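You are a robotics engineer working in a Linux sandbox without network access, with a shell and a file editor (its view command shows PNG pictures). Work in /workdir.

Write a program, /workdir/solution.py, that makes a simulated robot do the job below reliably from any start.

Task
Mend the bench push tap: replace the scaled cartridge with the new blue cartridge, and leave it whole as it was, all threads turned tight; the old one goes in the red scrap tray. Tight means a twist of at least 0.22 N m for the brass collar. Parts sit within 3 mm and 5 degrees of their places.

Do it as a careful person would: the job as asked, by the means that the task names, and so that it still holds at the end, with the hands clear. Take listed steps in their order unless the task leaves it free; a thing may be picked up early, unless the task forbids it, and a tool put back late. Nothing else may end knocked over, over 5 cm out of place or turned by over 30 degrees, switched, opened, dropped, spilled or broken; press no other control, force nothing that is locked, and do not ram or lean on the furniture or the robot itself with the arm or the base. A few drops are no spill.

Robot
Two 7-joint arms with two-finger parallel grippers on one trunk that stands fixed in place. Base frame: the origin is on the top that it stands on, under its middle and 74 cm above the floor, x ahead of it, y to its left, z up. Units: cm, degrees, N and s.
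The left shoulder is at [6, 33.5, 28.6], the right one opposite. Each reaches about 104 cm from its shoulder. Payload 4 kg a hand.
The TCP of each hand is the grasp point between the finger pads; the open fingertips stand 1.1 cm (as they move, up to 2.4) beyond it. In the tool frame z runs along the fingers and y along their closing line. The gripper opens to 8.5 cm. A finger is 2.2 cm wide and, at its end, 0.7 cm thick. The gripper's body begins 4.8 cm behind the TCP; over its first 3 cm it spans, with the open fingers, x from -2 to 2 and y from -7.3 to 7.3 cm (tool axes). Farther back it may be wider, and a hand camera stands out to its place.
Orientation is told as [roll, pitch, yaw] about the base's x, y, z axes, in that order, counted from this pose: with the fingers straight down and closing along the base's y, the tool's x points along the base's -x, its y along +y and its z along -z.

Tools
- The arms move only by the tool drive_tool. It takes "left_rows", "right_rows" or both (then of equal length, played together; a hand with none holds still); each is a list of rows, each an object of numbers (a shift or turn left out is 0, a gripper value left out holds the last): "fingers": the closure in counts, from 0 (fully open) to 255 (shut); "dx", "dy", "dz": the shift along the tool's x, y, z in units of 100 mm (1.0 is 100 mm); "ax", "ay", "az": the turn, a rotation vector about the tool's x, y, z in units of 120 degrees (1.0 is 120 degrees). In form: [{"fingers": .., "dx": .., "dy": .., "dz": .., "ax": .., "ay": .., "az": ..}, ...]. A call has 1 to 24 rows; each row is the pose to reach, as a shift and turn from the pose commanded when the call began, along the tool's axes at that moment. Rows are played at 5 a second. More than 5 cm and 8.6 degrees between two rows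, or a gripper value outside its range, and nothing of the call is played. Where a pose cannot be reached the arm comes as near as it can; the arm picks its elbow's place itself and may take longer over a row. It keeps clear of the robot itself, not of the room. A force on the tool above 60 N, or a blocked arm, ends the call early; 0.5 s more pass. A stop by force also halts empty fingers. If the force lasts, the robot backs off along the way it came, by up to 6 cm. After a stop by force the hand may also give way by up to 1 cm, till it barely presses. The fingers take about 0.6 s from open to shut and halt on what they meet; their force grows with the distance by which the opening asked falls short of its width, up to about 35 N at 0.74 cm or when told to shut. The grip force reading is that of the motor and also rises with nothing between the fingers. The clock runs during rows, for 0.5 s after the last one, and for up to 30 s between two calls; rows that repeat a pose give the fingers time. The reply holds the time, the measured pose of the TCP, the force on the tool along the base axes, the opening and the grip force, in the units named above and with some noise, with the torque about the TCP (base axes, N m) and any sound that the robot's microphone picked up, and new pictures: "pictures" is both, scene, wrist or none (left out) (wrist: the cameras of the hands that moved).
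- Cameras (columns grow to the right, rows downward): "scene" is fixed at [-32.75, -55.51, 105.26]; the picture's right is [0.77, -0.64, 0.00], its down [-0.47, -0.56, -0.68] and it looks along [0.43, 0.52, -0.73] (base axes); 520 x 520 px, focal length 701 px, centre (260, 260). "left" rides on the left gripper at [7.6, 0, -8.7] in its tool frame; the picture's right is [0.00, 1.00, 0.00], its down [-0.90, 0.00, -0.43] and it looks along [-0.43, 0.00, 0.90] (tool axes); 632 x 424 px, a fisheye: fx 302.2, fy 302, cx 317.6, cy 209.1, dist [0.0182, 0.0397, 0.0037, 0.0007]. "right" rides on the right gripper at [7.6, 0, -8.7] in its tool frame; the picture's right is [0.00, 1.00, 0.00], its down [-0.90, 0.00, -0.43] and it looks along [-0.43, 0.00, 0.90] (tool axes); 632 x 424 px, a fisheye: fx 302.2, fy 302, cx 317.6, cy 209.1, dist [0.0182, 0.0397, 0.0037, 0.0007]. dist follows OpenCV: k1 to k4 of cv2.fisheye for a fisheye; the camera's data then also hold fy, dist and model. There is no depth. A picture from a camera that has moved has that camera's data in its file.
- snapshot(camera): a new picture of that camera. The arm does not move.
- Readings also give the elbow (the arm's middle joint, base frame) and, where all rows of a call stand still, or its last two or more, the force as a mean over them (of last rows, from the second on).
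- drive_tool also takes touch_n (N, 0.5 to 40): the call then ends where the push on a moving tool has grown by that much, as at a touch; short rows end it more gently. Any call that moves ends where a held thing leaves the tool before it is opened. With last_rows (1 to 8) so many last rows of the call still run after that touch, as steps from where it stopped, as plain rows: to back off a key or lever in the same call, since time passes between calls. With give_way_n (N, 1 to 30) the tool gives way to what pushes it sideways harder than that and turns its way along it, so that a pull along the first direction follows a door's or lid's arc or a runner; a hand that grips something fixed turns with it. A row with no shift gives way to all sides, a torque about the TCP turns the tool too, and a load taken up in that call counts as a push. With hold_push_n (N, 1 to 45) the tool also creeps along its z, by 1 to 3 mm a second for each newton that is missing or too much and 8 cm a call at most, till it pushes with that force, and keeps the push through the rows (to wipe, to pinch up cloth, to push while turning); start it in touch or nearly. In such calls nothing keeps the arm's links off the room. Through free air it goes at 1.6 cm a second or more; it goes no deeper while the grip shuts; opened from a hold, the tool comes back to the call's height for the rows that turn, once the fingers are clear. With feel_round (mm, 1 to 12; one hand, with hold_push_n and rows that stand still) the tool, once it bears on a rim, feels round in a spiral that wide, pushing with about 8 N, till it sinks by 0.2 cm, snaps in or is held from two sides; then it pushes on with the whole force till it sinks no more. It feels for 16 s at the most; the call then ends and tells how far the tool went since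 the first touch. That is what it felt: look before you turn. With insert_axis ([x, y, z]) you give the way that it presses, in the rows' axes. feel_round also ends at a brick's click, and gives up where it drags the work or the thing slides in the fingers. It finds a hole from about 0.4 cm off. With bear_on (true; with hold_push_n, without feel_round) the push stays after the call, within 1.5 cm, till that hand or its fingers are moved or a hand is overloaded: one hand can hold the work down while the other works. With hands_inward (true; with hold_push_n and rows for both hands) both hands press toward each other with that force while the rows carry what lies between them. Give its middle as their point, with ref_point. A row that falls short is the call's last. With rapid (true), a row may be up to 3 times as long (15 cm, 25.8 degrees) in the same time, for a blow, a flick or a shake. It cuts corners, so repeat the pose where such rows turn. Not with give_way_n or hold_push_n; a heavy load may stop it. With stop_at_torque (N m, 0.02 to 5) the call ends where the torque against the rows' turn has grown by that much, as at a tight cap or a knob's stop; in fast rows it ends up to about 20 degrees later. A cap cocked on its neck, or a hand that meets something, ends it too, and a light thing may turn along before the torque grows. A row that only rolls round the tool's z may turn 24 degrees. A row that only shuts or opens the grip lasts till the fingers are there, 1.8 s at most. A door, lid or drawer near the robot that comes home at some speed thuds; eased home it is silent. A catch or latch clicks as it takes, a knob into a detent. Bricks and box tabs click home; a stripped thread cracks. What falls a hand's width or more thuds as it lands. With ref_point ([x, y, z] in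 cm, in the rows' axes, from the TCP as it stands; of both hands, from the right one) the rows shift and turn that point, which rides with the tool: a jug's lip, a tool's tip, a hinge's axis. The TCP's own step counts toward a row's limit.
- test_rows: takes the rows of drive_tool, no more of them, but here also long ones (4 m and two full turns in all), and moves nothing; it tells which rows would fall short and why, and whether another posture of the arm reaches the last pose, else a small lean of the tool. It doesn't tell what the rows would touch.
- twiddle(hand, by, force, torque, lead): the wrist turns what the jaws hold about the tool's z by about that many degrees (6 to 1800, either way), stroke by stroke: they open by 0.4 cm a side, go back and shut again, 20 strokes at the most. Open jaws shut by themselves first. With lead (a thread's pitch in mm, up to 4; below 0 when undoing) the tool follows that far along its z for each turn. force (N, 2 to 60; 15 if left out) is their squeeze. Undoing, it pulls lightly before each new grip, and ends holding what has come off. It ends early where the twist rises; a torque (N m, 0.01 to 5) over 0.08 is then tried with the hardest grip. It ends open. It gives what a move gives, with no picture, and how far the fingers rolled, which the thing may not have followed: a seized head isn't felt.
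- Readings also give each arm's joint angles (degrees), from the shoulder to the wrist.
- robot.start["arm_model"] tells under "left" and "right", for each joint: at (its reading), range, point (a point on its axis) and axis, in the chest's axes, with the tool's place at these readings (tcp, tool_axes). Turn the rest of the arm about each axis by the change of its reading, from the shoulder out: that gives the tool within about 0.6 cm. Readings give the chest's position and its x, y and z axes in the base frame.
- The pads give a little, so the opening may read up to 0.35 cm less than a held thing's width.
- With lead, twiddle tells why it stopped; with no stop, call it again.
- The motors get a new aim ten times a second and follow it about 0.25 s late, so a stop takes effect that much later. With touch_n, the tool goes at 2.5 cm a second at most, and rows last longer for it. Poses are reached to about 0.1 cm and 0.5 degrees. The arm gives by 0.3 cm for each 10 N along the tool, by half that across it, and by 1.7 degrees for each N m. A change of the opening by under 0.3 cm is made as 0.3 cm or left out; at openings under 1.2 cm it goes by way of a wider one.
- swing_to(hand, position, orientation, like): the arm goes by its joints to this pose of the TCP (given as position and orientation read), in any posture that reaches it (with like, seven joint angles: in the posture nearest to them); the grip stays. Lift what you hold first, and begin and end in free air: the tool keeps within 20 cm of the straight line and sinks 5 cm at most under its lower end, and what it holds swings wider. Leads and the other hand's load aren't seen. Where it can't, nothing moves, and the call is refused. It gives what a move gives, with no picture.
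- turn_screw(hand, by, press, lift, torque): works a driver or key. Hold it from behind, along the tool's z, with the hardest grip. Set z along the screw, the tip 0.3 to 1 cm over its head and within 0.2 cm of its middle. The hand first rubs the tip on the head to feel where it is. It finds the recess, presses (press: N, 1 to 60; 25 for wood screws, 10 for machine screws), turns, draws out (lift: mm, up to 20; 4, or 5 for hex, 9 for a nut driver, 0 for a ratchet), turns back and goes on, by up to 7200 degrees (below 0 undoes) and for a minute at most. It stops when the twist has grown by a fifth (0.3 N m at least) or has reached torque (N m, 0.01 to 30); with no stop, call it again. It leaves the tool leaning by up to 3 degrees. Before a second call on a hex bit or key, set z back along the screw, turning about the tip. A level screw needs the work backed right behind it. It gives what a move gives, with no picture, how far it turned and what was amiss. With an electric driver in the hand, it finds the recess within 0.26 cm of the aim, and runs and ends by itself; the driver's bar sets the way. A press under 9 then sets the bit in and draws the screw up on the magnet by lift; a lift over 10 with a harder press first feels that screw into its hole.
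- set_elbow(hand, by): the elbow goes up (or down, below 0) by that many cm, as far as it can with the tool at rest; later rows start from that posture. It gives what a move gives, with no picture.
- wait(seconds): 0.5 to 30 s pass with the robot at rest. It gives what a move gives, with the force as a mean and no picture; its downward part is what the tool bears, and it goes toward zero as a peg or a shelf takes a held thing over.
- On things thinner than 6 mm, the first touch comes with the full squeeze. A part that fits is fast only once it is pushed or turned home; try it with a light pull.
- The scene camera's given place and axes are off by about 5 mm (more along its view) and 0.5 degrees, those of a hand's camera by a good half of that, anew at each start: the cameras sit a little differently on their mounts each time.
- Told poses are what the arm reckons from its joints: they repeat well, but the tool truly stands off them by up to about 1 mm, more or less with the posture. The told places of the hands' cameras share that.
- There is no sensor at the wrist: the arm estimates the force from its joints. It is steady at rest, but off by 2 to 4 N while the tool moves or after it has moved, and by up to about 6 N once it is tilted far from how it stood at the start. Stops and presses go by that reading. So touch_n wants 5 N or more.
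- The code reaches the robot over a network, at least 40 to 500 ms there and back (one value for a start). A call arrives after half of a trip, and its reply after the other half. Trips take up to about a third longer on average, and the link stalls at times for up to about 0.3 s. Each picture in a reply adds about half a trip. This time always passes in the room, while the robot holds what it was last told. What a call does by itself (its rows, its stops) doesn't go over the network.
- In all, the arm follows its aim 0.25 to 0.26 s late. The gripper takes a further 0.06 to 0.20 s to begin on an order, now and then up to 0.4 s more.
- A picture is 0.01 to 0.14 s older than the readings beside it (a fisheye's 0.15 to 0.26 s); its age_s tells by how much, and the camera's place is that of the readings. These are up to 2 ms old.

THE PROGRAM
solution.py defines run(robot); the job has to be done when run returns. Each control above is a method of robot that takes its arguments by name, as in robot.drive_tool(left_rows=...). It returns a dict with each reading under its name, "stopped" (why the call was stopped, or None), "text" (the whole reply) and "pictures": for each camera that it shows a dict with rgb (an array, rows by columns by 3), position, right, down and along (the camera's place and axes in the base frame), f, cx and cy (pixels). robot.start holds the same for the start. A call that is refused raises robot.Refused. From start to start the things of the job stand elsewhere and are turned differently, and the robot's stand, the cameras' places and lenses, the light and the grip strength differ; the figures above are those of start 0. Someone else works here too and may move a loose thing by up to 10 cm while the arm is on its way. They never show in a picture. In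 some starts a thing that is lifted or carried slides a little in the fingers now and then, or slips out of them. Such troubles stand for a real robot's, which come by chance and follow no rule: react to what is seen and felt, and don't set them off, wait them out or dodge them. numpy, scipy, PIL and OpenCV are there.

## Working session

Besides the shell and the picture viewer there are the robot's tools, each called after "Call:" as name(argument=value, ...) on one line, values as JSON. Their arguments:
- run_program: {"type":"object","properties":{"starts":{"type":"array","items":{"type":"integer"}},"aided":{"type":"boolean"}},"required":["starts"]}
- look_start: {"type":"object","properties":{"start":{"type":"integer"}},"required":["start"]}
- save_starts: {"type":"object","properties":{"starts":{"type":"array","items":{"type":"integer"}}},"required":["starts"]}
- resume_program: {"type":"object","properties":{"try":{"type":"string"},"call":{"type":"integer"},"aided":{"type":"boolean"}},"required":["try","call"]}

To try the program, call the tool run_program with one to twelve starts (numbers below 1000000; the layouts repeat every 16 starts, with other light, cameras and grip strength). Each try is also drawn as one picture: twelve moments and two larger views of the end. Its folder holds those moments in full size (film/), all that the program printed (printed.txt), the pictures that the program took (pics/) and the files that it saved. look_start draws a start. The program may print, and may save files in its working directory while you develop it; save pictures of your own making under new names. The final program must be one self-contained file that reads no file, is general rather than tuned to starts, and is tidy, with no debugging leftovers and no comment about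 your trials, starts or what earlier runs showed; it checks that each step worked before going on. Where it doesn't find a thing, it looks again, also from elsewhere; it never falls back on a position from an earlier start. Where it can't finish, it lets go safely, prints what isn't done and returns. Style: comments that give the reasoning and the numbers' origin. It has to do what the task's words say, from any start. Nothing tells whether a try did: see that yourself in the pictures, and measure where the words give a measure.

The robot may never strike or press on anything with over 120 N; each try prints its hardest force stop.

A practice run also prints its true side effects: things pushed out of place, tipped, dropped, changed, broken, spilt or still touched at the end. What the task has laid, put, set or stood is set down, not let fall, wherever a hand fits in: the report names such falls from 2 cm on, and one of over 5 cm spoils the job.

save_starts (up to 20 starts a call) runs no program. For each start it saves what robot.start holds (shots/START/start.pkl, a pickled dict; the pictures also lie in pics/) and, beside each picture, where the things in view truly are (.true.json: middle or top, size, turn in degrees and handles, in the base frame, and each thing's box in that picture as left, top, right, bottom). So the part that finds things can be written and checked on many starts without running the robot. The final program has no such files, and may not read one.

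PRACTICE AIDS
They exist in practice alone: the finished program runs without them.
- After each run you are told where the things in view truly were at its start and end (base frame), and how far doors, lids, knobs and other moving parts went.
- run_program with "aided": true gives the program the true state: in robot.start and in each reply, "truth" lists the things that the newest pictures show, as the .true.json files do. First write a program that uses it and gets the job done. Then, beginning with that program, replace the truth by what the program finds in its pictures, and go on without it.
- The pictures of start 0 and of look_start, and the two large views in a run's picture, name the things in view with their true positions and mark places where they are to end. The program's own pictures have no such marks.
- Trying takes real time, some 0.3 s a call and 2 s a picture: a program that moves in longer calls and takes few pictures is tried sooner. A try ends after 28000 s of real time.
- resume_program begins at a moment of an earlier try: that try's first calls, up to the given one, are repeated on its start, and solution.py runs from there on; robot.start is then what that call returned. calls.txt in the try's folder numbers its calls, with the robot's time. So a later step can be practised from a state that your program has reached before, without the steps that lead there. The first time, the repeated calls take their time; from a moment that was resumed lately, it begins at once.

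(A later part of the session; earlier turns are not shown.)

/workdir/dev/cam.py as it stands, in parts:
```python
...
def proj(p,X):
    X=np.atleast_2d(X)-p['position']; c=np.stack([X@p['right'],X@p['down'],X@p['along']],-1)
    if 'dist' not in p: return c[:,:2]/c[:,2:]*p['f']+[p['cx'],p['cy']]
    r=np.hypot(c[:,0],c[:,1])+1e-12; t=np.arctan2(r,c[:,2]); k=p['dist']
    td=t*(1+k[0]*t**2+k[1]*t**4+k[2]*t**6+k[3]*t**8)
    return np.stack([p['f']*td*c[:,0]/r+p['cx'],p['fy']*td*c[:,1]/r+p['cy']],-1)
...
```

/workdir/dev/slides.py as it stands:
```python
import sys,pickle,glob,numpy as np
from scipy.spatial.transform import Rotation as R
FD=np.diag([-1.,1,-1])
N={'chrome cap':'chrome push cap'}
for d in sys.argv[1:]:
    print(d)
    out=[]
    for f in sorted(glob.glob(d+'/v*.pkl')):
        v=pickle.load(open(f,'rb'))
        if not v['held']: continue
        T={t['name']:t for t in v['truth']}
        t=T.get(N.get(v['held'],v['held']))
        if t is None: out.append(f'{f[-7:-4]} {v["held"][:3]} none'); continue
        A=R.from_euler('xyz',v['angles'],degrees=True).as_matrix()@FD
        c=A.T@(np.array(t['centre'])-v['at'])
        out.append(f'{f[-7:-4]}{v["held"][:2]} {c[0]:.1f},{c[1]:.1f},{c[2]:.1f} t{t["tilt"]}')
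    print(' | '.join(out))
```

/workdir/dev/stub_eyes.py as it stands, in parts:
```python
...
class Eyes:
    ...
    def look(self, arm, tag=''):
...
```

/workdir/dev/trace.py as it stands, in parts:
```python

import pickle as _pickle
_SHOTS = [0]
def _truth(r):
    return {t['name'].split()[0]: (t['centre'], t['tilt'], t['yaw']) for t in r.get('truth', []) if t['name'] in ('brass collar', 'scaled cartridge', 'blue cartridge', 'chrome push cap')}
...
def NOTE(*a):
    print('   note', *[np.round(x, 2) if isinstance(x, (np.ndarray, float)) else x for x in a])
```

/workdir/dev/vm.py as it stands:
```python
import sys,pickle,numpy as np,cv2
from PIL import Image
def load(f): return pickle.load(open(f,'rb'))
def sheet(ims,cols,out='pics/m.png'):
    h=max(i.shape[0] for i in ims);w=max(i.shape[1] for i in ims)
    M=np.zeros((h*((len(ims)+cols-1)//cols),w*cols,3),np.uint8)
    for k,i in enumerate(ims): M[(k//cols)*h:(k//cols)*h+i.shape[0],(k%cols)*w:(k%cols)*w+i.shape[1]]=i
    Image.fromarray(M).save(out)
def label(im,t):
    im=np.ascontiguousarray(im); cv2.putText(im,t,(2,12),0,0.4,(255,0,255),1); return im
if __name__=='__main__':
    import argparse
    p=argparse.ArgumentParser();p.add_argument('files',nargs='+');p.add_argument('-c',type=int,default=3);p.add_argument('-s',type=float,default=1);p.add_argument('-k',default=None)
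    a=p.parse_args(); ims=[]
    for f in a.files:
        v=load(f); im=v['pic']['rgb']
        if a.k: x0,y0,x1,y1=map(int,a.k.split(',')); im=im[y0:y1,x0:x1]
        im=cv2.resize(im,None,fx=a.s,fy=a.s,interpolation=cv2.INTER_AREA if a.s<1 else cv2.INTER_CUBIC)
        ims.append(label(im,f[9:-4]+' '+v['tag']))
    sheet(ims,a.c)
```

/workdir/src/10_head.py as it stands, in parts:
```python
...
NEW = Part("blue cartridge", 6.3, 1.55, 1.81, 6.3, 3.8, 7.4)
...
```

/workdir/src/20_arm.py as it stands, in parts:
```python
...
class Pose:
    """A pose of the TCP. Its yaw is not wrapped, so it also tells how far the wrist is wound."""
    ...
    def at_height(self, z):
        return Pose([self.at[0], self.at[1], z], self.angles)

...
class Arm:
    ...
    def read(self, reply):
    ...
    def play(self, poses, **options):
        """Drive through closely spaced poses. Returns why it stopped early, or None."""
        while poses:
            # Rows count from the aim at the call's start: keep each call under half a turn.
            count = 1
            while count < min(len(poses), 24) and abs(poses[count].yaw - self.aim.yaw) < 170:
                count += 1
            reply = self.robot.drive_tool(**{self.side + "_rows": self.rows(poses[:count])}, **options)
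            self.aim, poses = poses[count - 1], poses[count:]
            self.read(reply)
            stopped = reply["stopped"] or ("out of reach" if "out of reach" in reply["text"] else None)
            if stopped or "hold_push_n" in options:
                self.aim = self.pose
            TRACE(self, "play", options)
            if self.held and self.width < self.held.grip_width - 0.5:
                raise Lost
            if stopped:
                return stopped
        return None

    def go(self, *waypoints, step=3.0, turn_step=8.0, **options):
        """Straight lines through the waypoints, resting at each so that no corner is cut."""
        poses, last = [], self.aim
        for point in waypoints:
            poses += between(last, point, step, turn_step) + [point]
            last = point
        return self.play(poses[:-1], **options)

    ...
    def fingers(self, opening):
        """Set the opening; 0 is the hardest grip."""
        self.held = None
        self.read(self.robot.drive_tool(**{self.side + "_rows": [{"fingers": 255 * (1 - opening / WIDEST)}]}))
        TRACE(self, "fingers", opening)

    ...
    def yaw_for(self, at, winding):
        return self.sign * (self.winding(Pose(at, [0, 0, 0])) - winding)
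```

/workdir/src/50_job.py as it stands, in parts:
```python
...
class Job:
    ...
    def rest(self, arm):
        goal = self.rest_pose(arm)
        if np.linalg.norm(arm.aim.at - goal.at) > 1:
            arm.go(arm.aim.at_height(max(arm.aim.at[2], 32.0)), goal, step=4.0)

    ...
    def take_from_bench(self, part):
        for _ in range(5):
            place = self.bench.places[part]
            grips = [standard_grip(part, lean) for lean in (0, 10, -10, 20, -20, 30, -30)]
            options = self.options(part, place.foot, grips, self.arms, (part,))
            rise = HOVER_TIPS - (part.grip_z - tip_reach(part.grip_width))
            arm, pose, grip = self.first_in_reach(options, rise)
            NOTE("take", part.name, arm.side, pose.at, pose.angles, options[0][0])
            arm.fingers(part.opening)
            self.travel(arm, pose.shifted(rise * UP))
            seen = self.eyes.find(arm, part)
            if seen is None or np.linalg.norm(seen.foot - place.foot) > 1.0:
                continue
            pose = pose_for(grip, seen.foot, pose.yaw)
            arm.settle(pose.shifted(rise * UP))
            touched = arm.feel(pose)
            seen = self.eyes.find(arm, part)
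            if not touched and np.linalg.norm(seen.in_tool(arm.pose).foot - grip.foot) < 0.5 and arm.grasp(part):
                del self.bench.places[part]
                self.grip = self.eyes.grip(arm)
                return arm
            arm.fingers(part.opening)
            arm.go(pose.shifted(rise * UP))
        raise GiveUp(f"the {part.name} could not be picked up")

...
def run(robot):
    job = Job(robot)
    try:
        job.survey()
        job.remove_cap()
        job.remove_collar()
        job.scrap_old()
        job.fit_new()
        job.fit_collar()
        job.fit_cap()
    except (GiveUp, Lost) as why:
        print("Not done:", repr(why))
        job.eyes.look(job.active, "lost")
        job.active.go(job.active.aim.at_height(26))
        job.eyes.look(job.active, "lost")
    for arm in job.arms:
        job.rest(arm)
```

View /workdir/pics/m.png

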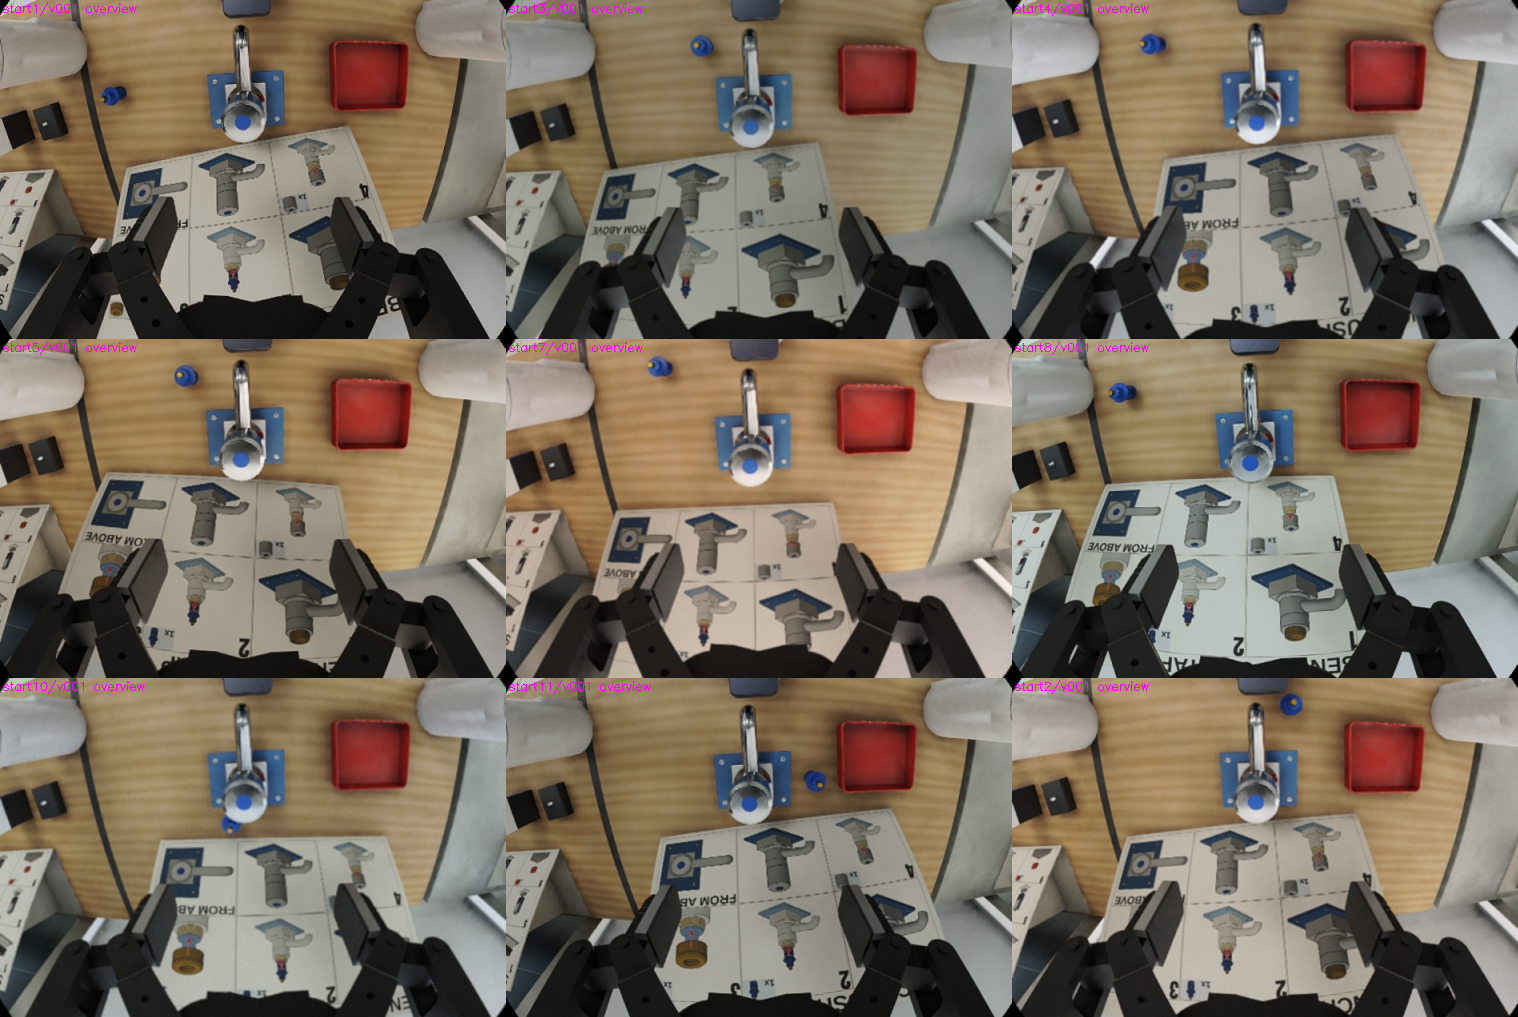

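```bash
cd /workdir && python dev/vm.py runs/015_start4/v0{03,04,06,15,16,18,20,21,22,24,26,27,28,30,32,33,34,35,37,38,39,40,41,44,46,47,48,51}.pkl -c 5 -s 0.85 -k 140,20,500,330
```

```text
(no output)
```

View /workdir/pics/m.png

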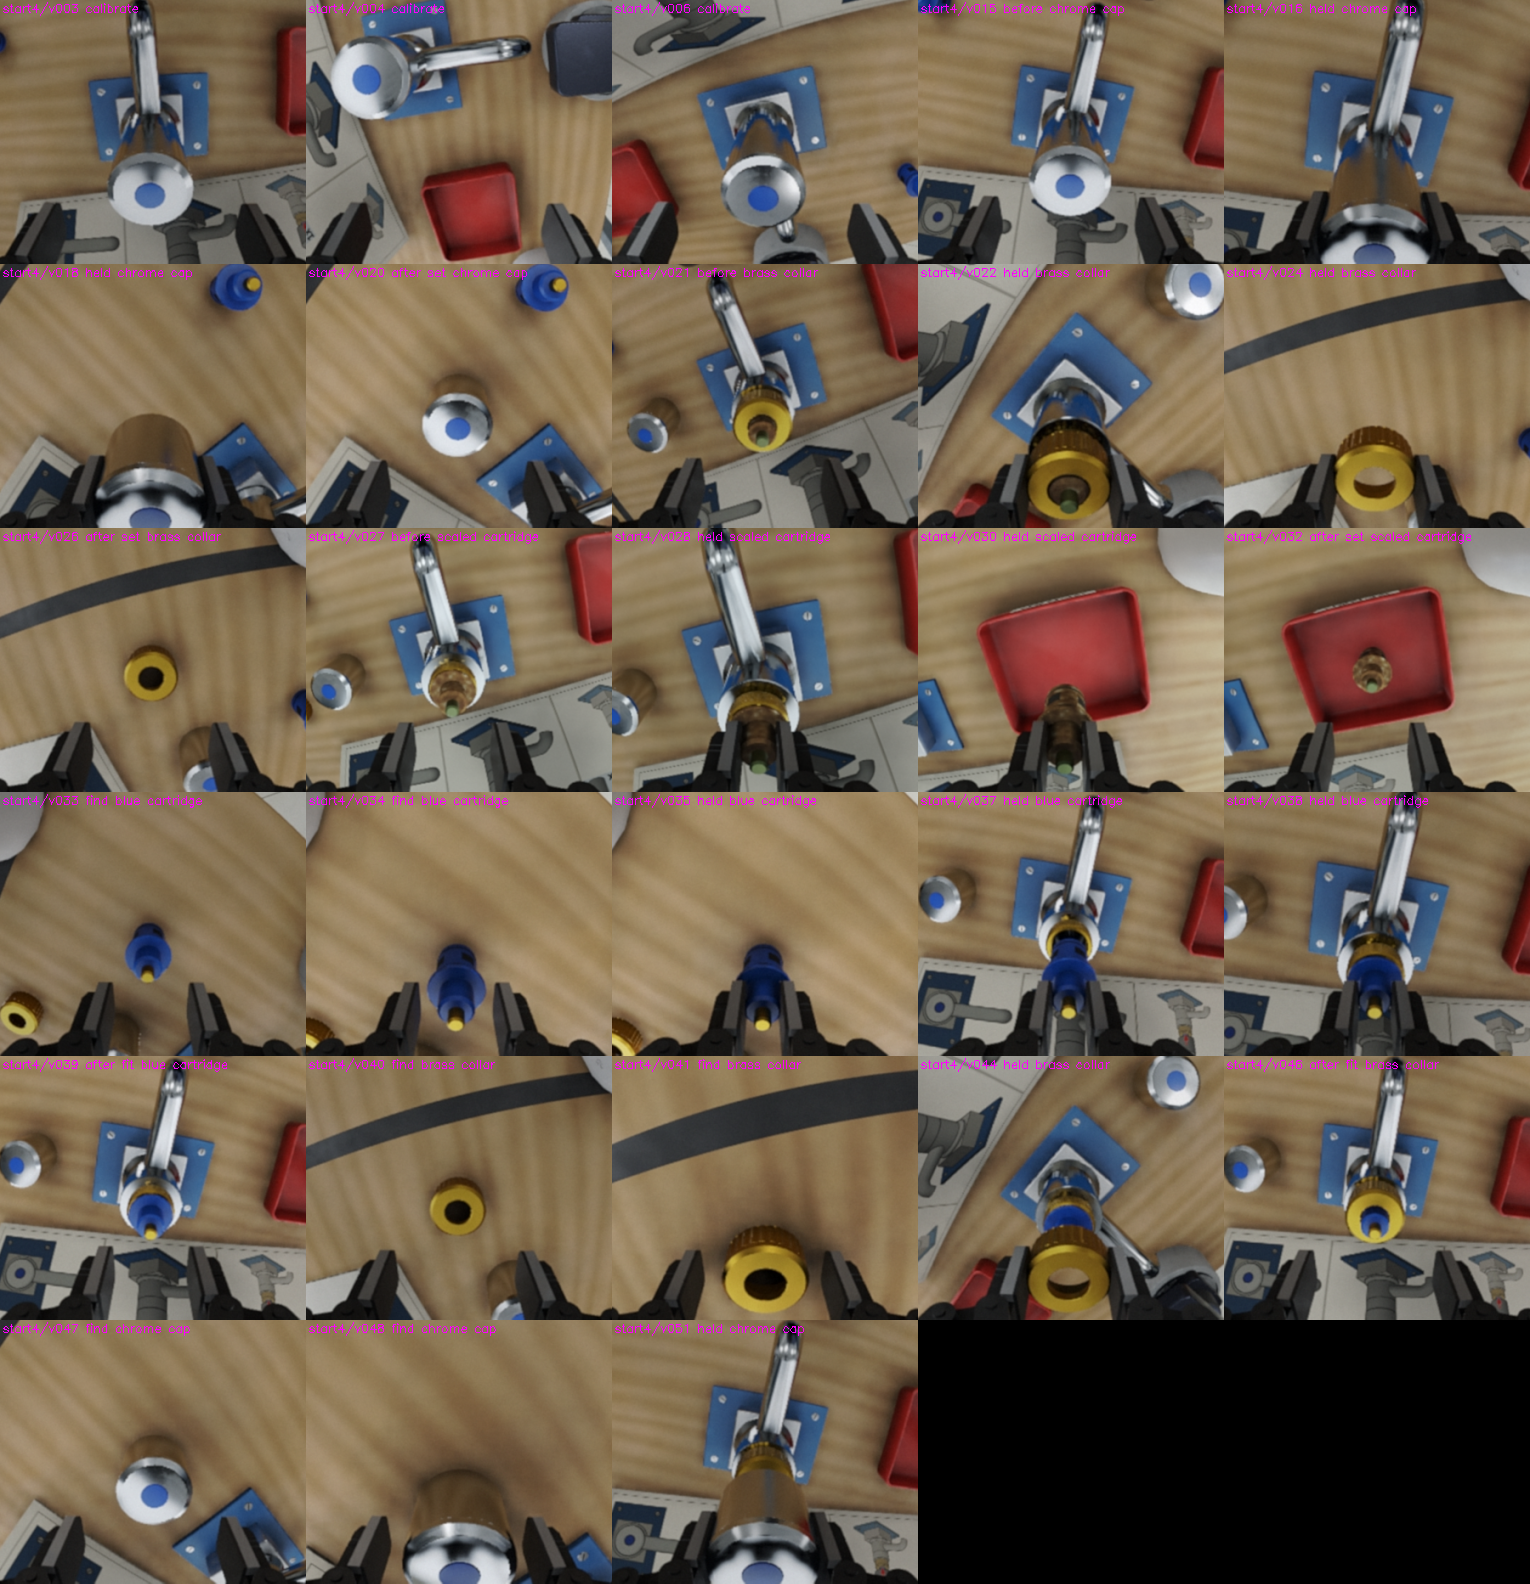

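```bash
cd /workdir && python - <<'E'
s=open('src/20_arm.py').read()
s=s.replace("""            if self.held and self.width < self.held.grip_width - 0.5:
                raise Lost""","""            if self.held and (self.width < self.held.grip_width - 0.5 or "left the tool" in (stopped or "")):
                self.held = None
                raise Lost""")
open('src/20_arm.py','w').write(s)
j=open('src/50_job.py').read()
j=j.replace("for lean in (0, 10, -10, 20, -20, 30, -30)]","for lean in ((25, -25) if part is NEW else (0, 10, -10, 20, -20, 30, -30))]")
j=j.replace("""        job.active.go(job.active.aim.at_height(26))
        job.eyes.look(job.active, "lost")
""","""        job.active.fingers(8.5)
        job.active.go(job.active.aim.at_height(26))
        job.eyes.look(job.active, "lost")
        at = [20.0, 0.0, 30.0]
        job.active.go(Pose(at, [0, 0, job.active.yaw_for(at, 115)]))
        job.eyes.look(job.active, "lost")
""")
j=j.replace("""    for arm in job.arms:
        job.rest(arm)""","""    for arm in job.arms:
        job.rest(arm)
    print(' ' * 2000)""")
open('dev/job_stats.py','w').write(j)
t=open('dev/trace.py').read()
t=t.replace("import pickle as _pickle","import pickle as _pickle\n_LOG = open('log.txt', 'w', buffering=1)\ndef _p(*a): print(*a, file=_LOG)").replace("    print(f","    _p(f").replace("    print('   note'","    _p('   note'")
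open('dev/trace.py','w').write(t)
j=j.replace("\n    print(' ' * 2000)","")
open('dev/job_stats.py','w').write(j)
E
cat src/10_head.py dev/trace.py src/20_arm.py src/30_bench.py dev/stub_eyes.py dev/job_stats.py > solution.py; python -m pyflakes solution.py 2>/dev/null; python -c "import ast;ast.parse(open('solution.py').read())"; cat dev/trace.py | head -8; df -h . | tail -1; du -sh runs
```

```text
import pickle as _pickle
_LOG = open('log.txt', 'w', buffering=1)
def _p(*a): print(*a, file=_LOG)
_SHOTS = [0]
def _truth(r):
    return {t['name'].split()[0]: (t['centre'], t['tilt'], t['yaw']) for t in r.get('truth', []) if t['name'] in ('brass collar', 'scaled cartridge', 'blue cartridge', 'chrome push cap')}
/dev/vda        252G  2.1G   80G   3% /
656M	runs
```

Call:
run_program(starts=[6,9,12,13,14,15,16,17,18,19,20,21], aided=true)

```text
start 6: the program ran to its end; ended at 352 s after 245 calls; force stops 0; side effects: none; picture: runs/016_start6/film.png
truly, at the start (base frame, cm): blue cartridge middle [7.9, -6.6, 3.2], turned 40.0 degrees; chrome push cap middle [19.0, -1.0, 12.1], turned -90.0 degrees; scrap top [15.0, 19.0, 0.4], turned -87.0 degrees; push tap leaflet middle [38.7, -10.5, 13.3], turned -87.0 degrees; red scrap tray middle [15.0, 19.0, 1.6], turned -87.0 degrees
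truly, at the end (base frame, cm): chrome push cap middle [19.0, -1.0, 12.1], turned -91.0 degrees; scaled cartridge middle [15.4, 19.2, 3.6], turned -88.0 degrees; scrap top [15.0, 19.0, 0.4], turned -87.0 degrees; dispenser tank body middle [18.5, -51.0, 7.6], turned -90.0 degrees; dispenser leaflet middle [38.9, -66.0, 13.3], turned -90.0 degrees

start 9: the program ran to its end; ended at 362 s after 233 calls; force stops 0; side effects: none; picture: runs/016_start9/film.png
truly, at the start (base frame, cm): blue cartridge middle [22.5, -22.9, 3.2], turned 146.0 degrees; chrome push cap middle [19.0, -1.0, 12.1], turned -90.0 degrees; scrap top [15.0, 19.0, 0.4], turned -87.0 degrees; push tap leaflet middle [38.0, -10.3, 13.3], turned -91.0 degrees; red scrap tray middle [15.0, 19.0, 1.6], turned -87.0 degrees; dispenser tank body middle [18.5, -51.0, 7.6], turned -90.0 degrees; tank hood middle [18.5, -40.5, 1.7], turned -86.0 degrees
truly, at the end (base frame, cm): chrome push cap middle [19.0, -1.0, 12.1], turned -74.0 degrees; scaled cartridge middle [14.9, 19.1, 3.6], turned -89.0 degrees; scrap top [15.0, 19.0, 0.4], turned -87.0 degrees; dispenser tank body middle [18.5, -51.0, 7.6], turned -90.0 degrees; dispenser leaflet middle [38.9, -66.0, 13.3], turned -90.0 degrees

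start 12: the program ran to its end; ended at 354 s after 239 calls; force stops 0; side effects: none; picture: runs/016_start12/film.png
truly, at the start (base frame, cm): blue cartridge middle [10.6, -15.3, 3.2], turned -170.0 degrees; chrome push cap middle [19.0, -1.0, 12.1], turned -90.0 degrees; scrap top [15.0, 19.0, 0.4], turned -87.0 degrees; push tap leaflet middle [38.5, -8.1, 13.3], turned -86.0 degrees
truly, at the end (base frame, cm): chrome push cap middle [19.0, -1.0, 12.1], turned -91.0 degrees; scaled cartridge middle [15.1, 19.0, 3.6], turned -88.0 degrees; scrap top [15.0, 19.0, 0.4], turned -87.0 degrees; dispenser tank body middle [18.5, -51.0, 7.6], turned -90.0 degrees; dispenser leaflet middle [38.9, -66.0, 13.3], turned -90.0 degrees

start 13: the program ran to its end; ended at 478 s after 246 calls; force stops 0; side effects: none; picture: runs/016_start13/film.png
truly, at the start (base frame, cm): blue cartridge middle [23.2, -8.2, 3.2], turned -98.0 degrees; chrome push cap middle [19.0, -1.0, 12.1], turned -90.0 degrees; scrap top [15.0, 19.0, 0.4], turned -87.0 degrees; push tap leaflet middle [37.8, 0.8, 13.3], turned -94.0 degrees; red scrap tray middle [15.0, 19.0, 1.6], turned -87.0 degrees
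truly, at the end (base frame, cm): chrome push cap middle [19.0, -1.0, 12.1], turned -92.0 degrees; scaled cartridge middle [14.7, 18.9, 3.6], turned -88.0 degrees; scrap top [15.0, 19.0, 0.4], turned -87.0 degrees; dispenser tank body middle [18.5, -51.0, 7.6], turned -90.0 degrees; dispenser leaflet middle [38.9, -66.0, 13.3], turned -90.0 degrees

start 14: the program ran to its end; ended at 431 s after 246 calls; force stops 0; side effects: none; picture: runs/016_start14/film.png
truly, at the start (base frame, cm): blue cartridge middle [24.6, 11.3, 3.2], turned -124.0 degrees; chrome push cap middle [19.0, -1.0, 12.1], turned -90.0 degrees; scrap top [15.0, 19.0, 0.4], turned -87.0 degrees; push tap leaflet middle [39.6, -1.1, 13.3], turned -90.0 degrees; red scrap tray middle [15.0, 19.0, 1.6], turned -87.0 degrees
truly, at the end (base frame, cm): chrome push cap middle [19.0, -1.0, 12.1], turned -83.0 degrees; scaled cartridge middle [14.6, 19.0, 3.6], turned -88.0 degrees; scrap top [15.0, 19.0, 0.4], turned -87.0 degrees; dispenser tank body middle [18.5, -51.0, 7.6], turned -90.0 degrees; dispenser leaflet middle [38.9, -66.0, 13.3], turned -90.0 degrees

start 15: the program ran to its end; ended at 205 s after 112 calls; force stops 0; side effects: none; picture: runs/016_start15/film.png
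truly, at the start (base frame, cm): blue cartridge middle [14.1, -11.4, 3.2], turned 79.0 degrees; chrome push cap middle [19.0, -1.0, 12.1], turned -90.0 degrees; scrap top [15.0, 19.0, 0.4], turned -87.0 degrees; push tap leaflet middle [35.0, -2.3, 13.3], turned -93.0 degrees; red scrap tray middle [15.0, 19.0, 1.6], turned -87.0 degrees
truly, at the end (base frame, cm): blue cartridge middle [14.1, -11.4, 3.2], turned 79.0 degrees; brass collar middle [18.7, -1.0, 12.1], turned 24.0 degrees; chrome push cap middle [16.9, -20.0, 2.6], turned -14.0 degrees; scaled cartridge middle [18.9, -1.0, 10.6], turned -91.0 degrees; scrap top [15.0, 19.0, 0.4], turned -87.0 degrees; dispenser tank body middle [18.5, -51.0, 7.6], turned -90.0 degrees; dispenser leaflet middle [38.9, -66.0, 13.3], turned -90.0 degrees
Not done: Lost()

start 16: the program ran to its end; ended at 415 s after 241 calls; force stops 0; side effects: none; picture: runs/016_start16/film.png
truly, at the start (base frame, cm): blue cartridge middle [13.8, -15.9, 3.2], turned -1.0 degrees; chrome push cap middle [19.0, -1.0, 12.1], turned -90.0 degrees; scrap top [15.0, 19.0, 0.4], turned -87.0 degrees; push tap leaflet middle [35.1, -3.4, 13.3], turned -96.0 degrees; red scrap tray middle [15.0, 19.0, 1.6], turned -87.0 degrees
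truly, at the end (base frame, cm): chrome push cap middle [19.0, -1.0, 12.1], turned 115.0 degrees; scaled cartridge middle [15.1, 18.9, 3.6], turned -89.0 degrees; scrap top [15.0, 19.0, 0.4], turned -87.0 degrees; dispenser tank body middle [18.5, -51.0, 7.6], turned -90.0 degrees; dispenser leaflet middle [38.9, -66.0, 13.3], turned -90.0 degrees

start 17: the program ran to its end; ended at 167 s after 112 calls; force stops 0; side effects: none; picture: runs/016_start17/film.png
truly, at the start (base frame, cm): blue cartridge middle [15.6, -22.9, 3.2], turned 138.0 degrees; chrome push cap middle [19.0, -1.0, 12.1], turned -90.0 degrees; scrap top [15.0, 19.0, 0.4], turned -87.0 degrees; push tap leaflet middle [36.4, -3.0, 13.3], turned -82.0 degrees; red scrap tray middle [15.0, 19.0, 1.6], turned -87.0 degrees
truly, at the end (base frame, cm): blue cartridge middle [15.6, -22.9, 3.2], turned 138.0 degrees; brass collar middle [10.3, -16.9, 1.1], turned -73.0 degrees; chrome push cap middle [19.0, -14.2, 2.6], turned -55.0 degrees; scaled cartridge middle [19.0, -1.0, 10.6], turned -90.0 degrees; scrap top [15.0, 19.0, 0.4], turned -87.0 degrees; dispenser tank body middle [18.5, -51.0, 7.6], turned -90.0 degrees; dispenser leaflet middle [38.9, -66.0, 13.3], turned -90.0 degrees
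Not done: Lost()

start 18: the program ran to its end; ended at 413 s after 233 calls; force stops 0; side effects: none; picture: runs/016_start18/film.png
truly, at the start (base frame, cm): blue cartridge middle [7.8, 3.8, 3.2], turned -44.0 degrees; chrome push cap middle [19.0, -1.0, 12.1], turned -90.0 degrees; scrap top [15.0, 19.0, 0.4], turned -87.0 degrees; push tap leaflet middle [36.0, -4.8, 13.3], turned -86.0 degrees; red scrap tray middle [15.0, 19.0, 1.6], turned -87.0 degrees
truly, at the end (base frame, cm): chrome push cap middle [19.0, -1.0, 12.1], turned -91.0 degrees; scaled cartridge middle [14.8, 19.0, 3.6], turned -88.0 degrees; scrap top [15.0, 19.0, 0.4], turned -87.0 degrees; dispenser tank body middle [18.5, -51.0, 7.6], turned -90.0 degrees; dispenser leaflet middle [38.9, -66.0, 13.3], turned -90.0 degrees

start 19: the program ran to its end; ended at 366 s after 245 calls; force stops 0; side effects: none; picture: runs/016_start19/film.png
truly, at the start (base frame, cm): blue cartridge middle [9.4, -8.1, 3.2], turned -117.0 degrees; chrome push cap middle [19.0, -1.0, 12.1], turned -90.0 degrees; scrap top [15.0, 19.0, 0.4], turned -87.0 degrees; push tap leaflet middle [37.5, -10.5, 13.3], turned -85.0 degrees; red scrap tray middle [15.0, 19.0, 1.6], turned -87.0 degrees
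truly, at the end (base frame, cm): chrome push cap middle [19.0, -1.0, 12.1], turned -90.0 degrees; scaled cartridge middle [15.2, 19.1, 3.6], turned -88.0 degrees; scrap top [15.0, 19.0, 0.4], turned -87.0 degrees; dispenser tank body middle [18.5, -51.0, 7.6], turned -90.0 degrees; dispenser leaflet middle [38.9, -66.0, 13.3], turned -90.0 degrees

start 20: the program ran to its end; ended at 434 s after 247 calls; force stops 0; side effects: none; picture: runs/016_start20/film.png
truly, at the start (base frame, cm): blue cartridge middle [8.7, -16.7, 3.2], turned -111.0 degrees; chrome push cap middle [19.0, -1.0, 12.1], turned -90.0 degrees; scrap top [15.0, 19.0, 0.4], turned -87.0 degrees; push tap leaflet middle [36.5, 2.7, 13.3], turned -85.0 degrees; red scrap tray middle [15.0, 19.0, 1.6], turned -87.0 degrees
truly, at the end (base frame, cm): chrome push cap middle [19.0, -1.0, 12.1], turned -91.0 degrees; scaled cartridge middle [15.3, 19.1, 3.6], turned -88.0 degrees; scrap top [15.0, 19.0, 0.4], turned -87.0 degrees; dispenser tank body middle [18.5, -51.0, 7.6], turned -90.0 degrees; dispenser leaflet middle [38.9, -66.0, 13.3], turned -90.0 degrees

start 21: the program ran to its end; ended at 437 s after 234 calls; force stops 0; side effects: none; picture: runs/016_start21/film.png
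truly, at the start (base frame, cm): blue cartridge middle [9.1, -9.0, 3.2], turned -17.0 degrees; chrome push cap middle [19.0, -1.0, 12.1], turned -90.0 degrees; scrap top [15.0, 19.0, 0.4], turned -87.0 degrees; push tap leaflet middle [35.0, -7.0, 13.3], turned -96.0 degrees
truly, at the end (base frame, cm): chrome push cap middle [19.0, -1.0, 12.1], turned -120.0 degrees; scaled cartridge middle [15.0, 19.0, 3.6], turned -88.0 degrees; scrap top [15.0, 19.0, 0.4], turned -87.0 degrees; dispenser tank body middle [18.5, -51.0, 7.6], turned -90.0 degrees; dispenser leaflet middle [38.9, -66.0, 13.3], turned -90.0 degrees
```

```bash
cd /workdir; python dev/slides.py runs/016_start* | sed 's/-0\.0/0/g; s/0\.0/0/g' | python -c "
import sys,re
for l in sys.stdin:
    if l.startswith('runs'): print(l.strip()[9:],end=': '); continue
    out=[];last=None
    for it in l.strip().split(' | '):
        p=it.split()
        if p[1]=='none' or len(p)<3: continue
        c=list(map(float,p[1].split(',')));k=p[0][3:]
        if last and last[0]==k and (abs(c[2]-last[1][2])>0.22 or abs(c[0]-last[1][0])>0.15 or int(p[2][1:])>2): out.append(f'{p[0]} {last[1]}->{c} {p[2]}')
        last=(k,c)
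    print('; '.join(out))
"; for s in 15 17; do tail -n 14 runs/016_start$s/log.txt | cut -c1-260; done; for d in runs/016_start*; do echo $d $(grep -c 'shot' $d/log.txt) $(grep 'note turned' $d/log.txt | tail -2 | tr -d '\n') $(grep -E 'note (collar|new|cap) foot' $d/log.txt | tr -d '\n'); done
```

```text
start12: 
start13: 017ch [0.0, 0.0, 1.0]->[-0.1, 0.0, 2.5] t5; 018ch [-0.1, 0.0, 2.5]->[-0.1, -0.1, 2.4] t5; 019ch [-0.1, -0.1, 2.4]->[-0.1, -0.1, 2.4] t4; 029sc [-0.2, 0.0, 3.1]->[-0.2, 0.0, 3.5] t0; 030sc [-0.2, 0.0, 3.5]->[-0.1, 0.0, 3.8] t1
start14: 
start15: 
start16: 050ch [0.0, 0.0, 1.3]->[0.2, -0.1, 1.3] t2
start17: 
start18: 036bl [0.9, 0.0, 3.3]->[1.1, 0.0, 3.7] t0; 043br [0.0, 0.0, 1.5]->[0.0, 0.0, 1.9] t0
start19: 025br [0.1, -0.1, 1.4]->[0.1, -0.1, 1.9] t0
start20: 
start21: 
start6: 031sc [0.2, -0.1, 3.2]->[0.2, 0.0, 3.5] t0
start9: 017ch [0.0, 0.1, 1.1]->[0.0, 0.1, 1.8] t2; 029sc [-0.2, 0.0, 3.2]->[0.0, 0.0, 4.1] t0; 043br [-0.1, 0.1, 1.5]->[0.0, -0.1, 2.1] t0
 183.6 l play  [19.16, -1.12, 12.67] [0.0, 0.7, 131.3] F [2.9, -2.3, -0.8] Tz 0.02 w 3.9 j7 -9.1 ez 67.42  
 184.9 l play  [19.06, -1.04, 13.15] [0.3, 0.4, 131.3] F [0.9, -1.9, -0.5] Tz 0.02 w 3.9 j7 -9.1 ez 67.59  
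   shot 22 held brass collar {'blue': ([14.1, -11.4, 3.2], 0, 79.0), 'brass': ([18.9, -0.9, 11.7], 0, 28.0), 'chrome': ([16.9, -20.0, 2.6], 0, -14.0), 'scaled': ([19.0, -1.0, 10.6], 1, -90.0)}
 187.1 l play  [18.94, -0.92, 14.59] [0.2, 0.1, 131.0] F [-1.4, -1.0, -2.1] Tz -0.17 w 3.9 j7 -10.1 ez 68.0  
 188.5 l play  [18.94, -0.92, 17.72] [0.2, 0.1, 131.0] F [-1.1, 0.0, -1.7] Tz -0.09 w 3.9 j7 -11.9 ez 68.8  
   shot 23 held brass collar {'blue': ([14.1, -11.4, 3.2], 0, 79.0), 'brass': ([18.7, -0.7, 16.2], 1, 27.0), 'chrome': ([16.9, -20.0, 2.6], 0, -14.0), 'scaled': ([19.0, -1.0, 10.6], 0, -90.0)}
 190.9 l play  [18.01, -2.28, 19.64] [0.0, 0.1, 121.7] F [-0.5, -0.3, 0.7] Tz -0.05 w 0.0 j7 -6.6 ez 68.92 stopped in row 4 (left hand): the held thing left the tool; the commanded pose is now the measured one 
   shot 24 lost {'blue': ([14.1, -11.4, 3.2], 0, 79.0), 'brass': ([18.7, -1.0, 12.1], 19, 24.0), 'chrome': ([16.9, -20.0, 2.6], 0, -14.0), 'scaled': ([18.9, -1.0, 10.6], 1, -91.0)}
 193.2 l fingers 8.5 [18.01, -2.28, 19.63] [0.1, 0.2, 121.9] F [-1.4, 0.2, 0.5] Tz -0.08 w 8.51 j7 -6.6 ez 68.89  
 195.3 l play  [18.08, -2.28, 26.03] [0.1, 0.2, 121.9] F [-1.1, 1.4, -2.5] Tz -0.03 w 8.51 j7 -8.7 ez 69.79  
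   shot 25 lost {'blue': ([14.1, -11.4, 3.2], 0, 79.0), 'brass': ([18.7, -1.0, 12.1], 19, 24.0), 'chrome': ([16.9, -20.0, 2.6], 0, -14.0), 'scaled': ([18.9, -1.0, 10.6], 1, -91.0)}
 199.9 l play  [20.07, -0.06, 29.99] [-0.1, 0.0, -2.1] F [-2.4, -1.4, -1.0] Tz 0.06 w 8.51 j7 116.1 ez 70.28  
   shot 26 lost {'blue': ([14.1, -11.4, 3.2], 0, 79.0), 'brass': ([18.7, -1.0, 12.1], 19, 24.0), 'chrome': ([16.9, -20.0, 2.6], 0, -14.0), 'scaled': ([18.9, -1.0, 10.6], 1, -91.0)}
 204.8 l play  [32.01, 52.02, 44.98] [0.0, -0.1, 115.6] F [-2.7, -1.2, -1.3] Tz -0.04 w 8.51 j7 102.5 ez 70.7  
 147.9 l play  [18.95, -0.97, 12.64] [-0.1, 0.0, 130.8] F [1.2, 1.4, 1.6] Tz 0.24 w 3.92 j7 -8.4 ez 67.31  
 149.1 l play  [19.03, -0.91, 13.13] [-0.1, 0.0, 130.7] F [1.1, 1.6, -0.2] Tz 0.24 w 3.92 j7 -8.7 ez 67.49  
   shot 22 held brass collar {'blue': ([15.6, -22.9, 3.2], 0, 138.0), 'brass': ([19.0, -0.9, 11.6], 0, 26.0), 'chrome': ([19.0, -14.2, 2.6], 0, -55.0), 'scaled': ([19.0, -1.0, 10.6], 0, -90.0)}
 150.5 l play  [19.06, -0.91, 14.65] [-0.1, 0.0, 130.7] F [0.9, 1.5, -0.3] Tz 0.01 w 3.92 j7 -9.7 ez 67.99  
 151.7 l play  [19.03, -0.97, 17.75] [-0.1, 0.0, 130.7] F [0.0, 1.1, 0.0] Tz -0.11 w 3.92 j7 -11.6 ez 68.7  
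   shot 23 held brass collar {'blue': ([15.6, -22.9, 3.2], 0, 138.0), 'brass': ([19.1, -1.0, 16.3], 0, 26.0), 'chrome': ([19.0, -14.2, 2.6], 0, -55.0), 'scaled': ([19.0, -1.0, 10.6], 0, -90.0)}
 156.8 l play  [9.02, -11.83, 10.46] [-0.1, 0.1, 33.9] F [-0.3, 0.2, 0.8] Tz 0.08 w 0.0 j7 57.6 ez 63.89 stopped in row 20 (left hand): the held thing left the tool; the commanded pose is now the measured one ['heard: thud']
   shot 24 lost {'blue': ([15.6, -22.9, 3.2], 0, 138.0), 'brass': ([10.3, -16.9, 1.1], 0, -73.0), 'chrome': ([19.0, -14.2, 2.6], 0, -55.0)}
 158.3 l fingers 8.5 [9.03, -11.85, 10.44] [-0.1, 0.1, 33.9] F [1.0, 0.5, 2.6] Tz 0.06 w 8.47 j7 57.6 ez 63.79  
 160.0 l play  [8.97, -11.81, 26.1] [-0.2, 0.2, 33.9] F [0.6, 1.0, 1.0] Tz 0.19 w 8.47 j7 57.9 ez 67.68  
   shot 25 lost {'blue': ([15.6, -22.9, 3.2], 0, 138.0), 'brass': ([10.3, -16.9, 1.1], 0, -73.0), 'chrome': ([19.0, -14.2, 2.6], 0, -55.0), 'scaled': ([19.0, -1.0, 10.6], 0, -90.0)}
 162.0 l play  [19.98, 0.01, 30.03] [-0.1, -0.1, -2.1] F [-2.0, -0.2, 1.5] Tz 0.01 w 8.47 j7 114.3 ez 70.31  
   shot 26 lost {'blue': ([15.6, -22.9, 3.2], 0, 138.0), 'brass': ([10.3, -16.9, 1.1], 0, -73.0), 'chrome': ([19.0, -14.2, 2.6], 0, -55.0), 'scaled': ([19.0, -1.0, 10.6], 0, -90.0)}
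 166.8 l play  [32.03, 51.92, 44.98] [0.0, 0.1, 115.2] F [0.8, 0.2, 2.4] Tz 0.14 w 8.47 j7 102.6 ez 70.71  
runs/016_start12 53 note turned 1097.59 note turned 1099.85 note new foot 7.37 note collar foot 10.1 note cap foot 9.53
runs/016_start13 53 note turned 1086.67 note turned 1094.35 note new foot 7.4 note collar foot 10.11 note cap foot 9.45
runs/016_start14 55 note turned 1080.9 note turned 1082.45 note new foot 7.4 note collar foot 10.07 note cap foot 9.6
runs/016_start15 26
runs/016_start16 53 note turned 1098.37 note turned 1114.33 note new foot 7.4 note collar foot 10.1 note cap foot 9.41
runs/016_start17 26
runs/016_start18 53 note turned 1081.42 note turned 1083.23 note new foot 7.45 note collar foot 10.09 note cap foot 9.48
runs/016_start19 53 note turned 1081.74 note turned 1082.57 note new foot 7.47 note collar foot 10.14 note cap foot 9.53
runs/016_start20 53 note turned 1080.7 note turned 1081.01 note new foot 7.38 note collar foot 10.14 note cap foot 9.44
runs/016_start21 53 note turned 1099.4 note turned 1117.24 note new foot 7.41 note collar foot 10.11 note cap foot 9.57
runs/016_start6 53 note turned 1099.87 note turned 1116.35 note new foot 7.46 note collar foot 10.06 note cap foot 9.5
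runs/016_start9 53 note turned 1082.54 note turned 1083.06 note new foot 7.37 note collar foot 10.08 note cap foot 9.57
```

```bash
cd /workdir && cat > dev/col.py <<'E'
import sys,glob,pickle,numpy as np,cv2
sys.path.insert(0,'dev')
from cam import *
import matplotlib
E
python -c "import matplotlib; print(matplotlib.__version__)"; cat > dev/col.py <<'E'
import sys,glob,pickle,numpy as np,cv2
sys.path.insert(0,'dev')
from cam import *
def at(p,X):
    u=proj(p,np.array(X,float))[0]
    if not(3<u[0]<628 and 3<u[1]<420): return None
    x,y=int(round(u[0])),int(round(u[1])); return p['rgb'][y-1:y+2,x-1:x+2].reshape(-1,3).mean(0)
def feat(c): l=np.log(c+6); return np.array([l[0]-l[1],l[2]-l[1],l[1]])
D={}
for d in sorted(glob.glob('runs/01[456]_*')):
    for f in sorted(glob.glob(d+'/v*.pkl')):
        v=pickle.load(open(f,'rb')); p=v['pic']; T={t['name']:t for t in v['truth']}
        g=np.array([(x,y,0) for x in np.arange(8,24,2.) for y in np.arange(-26,28,2.)])
        u=np.round(proj(p,g)).astype(int); ok=(u[:,0]>0)&(u[:,0]<631)&(u[:,1]>0)&(u[:,1]<250)
        c=p['rgb'][u[ok,1],u[ok,0]].astype(float)
        if len(c)<10: continue
        w=np.median(c,0); W=feat(w)
        def add(k,X):
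            c=at(p,X)
            if c is not None: D.setdefault(k,[]).append(feat(c)-W)
        if v['tag']=='overview':
            D.setdefault('wood_abs',[]).append(W)
            add('plate',[16.2,3,0.5]); add('tray',[15,19,0.4]);add('traywall',[15,13.7,2.5])
            t=T.get('push tap leaflet'); 
            if t:
                a=np.radians(t['yaw']+90); e=np.array(t['centre'][:2]+[0])-9.65*np.array([np.cos(a),np.sin(a),0])
                add('leaflet',e+[0.6*np.cos(a)-10*np.sin(a),0.6*np.sin(a)+10*np.cos(a),1.1])
            if 'blue cartridge' in T: add('blue_far',np.array(T['blue cartridge']['centre'])+[0,0,0.3])
        if v['tag'] in('calibrate','find chrome cap','held chrome cap') and 'chrome push cap' in T:
            c=np.array(T['chrome push cap']['centre']); add('dot',c+[0,0,2.5]); add('captop',c+[0,0,2.5]+1.4*p['right'])
        if 'collar' in v['tag'] and 'brass collar' in T:
            c=np.array(T['brass collar']['centre']); add('collartop',c+[0,0,1.0]+1.45*p['right']);
            h=p['position']-c; h[2]=0; h/=np.linalg.norm(h); add('collarside',c+2.05*h)
        if 'blue' in v['tag'] and 'blue cartridge' in T:
            c=np.array(T['blue cartridge']['centre']); h=p['position']-c; h[2]=0; h/=np.linalg.norm(h)
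            add('bluetip',c+[0,0,3.1]); add('flange',c+[0,0,0.55]+1.2*h); 
            if c[2]<4: add('barrel',c+[0,0,-1.8]+1.2*h)
        if 'scaled' in v['tag'] and 'scaled cartridge' in T:
            c=np.array(T['scaled cartridge']['centre']); h=p['position']-c; h[2]=0; h/=np.linalg.norm(h)
            add('oldtip',c+[0,0,3.1]); add('oldflange',c+[0,0,0.55]+1.2*h)
np.set_printoptions(precision=2,suppress=True)
for k,x in D.items():
    q=np.percentile(x,[5,50,95],axis=0); print(f'{k:11s}{len(x):4d} rg',q[:,0],'bg',q[:,1],'L',q[:,2])
E
python dev/col.py
```

```text
wood_abs     42 rg [0.16 0.2  0.27] bg [-0.36 -0.32 -0.27] L [4.64 4.82 4.96]
plate        42 rg [-0.74 -0.68 -0.6 ] bg [0.56 0.67 0.74] L [-0.34 -0.22 -0.14]
tray         42 rg [0.8  0.91 1.01] bg [0.17 0.22 0.25] L [-0.94 -0.81 -0.68]
traywall     42 rg [0.84 0.92 1.04] bg [0.18 0.22 0.25] L [-1.15 -0.98 -0.85]
leaflet      42 rg [-0.24 -0.18 -0.16] bg [0.21 0.24 0.27] L [0.05 0.22 0.36]
blue_far     42 rg [-0.95 -0.73 -0.19] bg [0.36 0.97 1.15] L [-0.96 -0.59 -0.34]
dot         446 rg [-0.88 -0.46 -0.26] bg [0.48 0.78 1.04] L [-0.67 -0.25  0.19]
captop      446 rg [-0.26 -0.2  -0.16] bg [0.23 0.32 0.39] L [-0.04  0.48  0.7 ]
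collartop   243 rg [-0.09  0.06  0.16] bg [-0.93 -0.79 -0.52] L [-0.94 -0.09  0.45]
collarside  243 rg [0.02 0.23 0.38] bg [-1.01 -0.68 -0.11] L [-1.15 -0.83 -0.43]
oldtip      114 rg [-0.53 -0.34 -0.15] bg [-0.22 -0.11  0.13] L [-1.28 -0.02  0.41]
oldflange   114 rg [-0.18 -0.01  0.09] bg [-0.25 -0.13 -0.04] L [-0.71 -0.3   0.05]
bluetip     133 rg [-0.29 -0.03  0.15] bg [-1.01 -0.57  0.25] L [-1.34 -0.08  0.52]
flange      133 rg [-1.26 -0.95 -0.57] bg [0.82 1.11 1.23] L [-1.32 -0.84 -0.4 ]
barrel       57 rg [-0.84 -0.54 -0.2 ] bg [0.28 0.86 1.01] L [-1.44 -1.   -0.27]Traceback (most recent call last):
  File "<string>", line 1, in <module>
    import matplotlib; print(matplotlib.__version__)
    ^^^^^^^^^^^^^^^^^
ModuleNotFoundError: No module named 'matplotlib'
```

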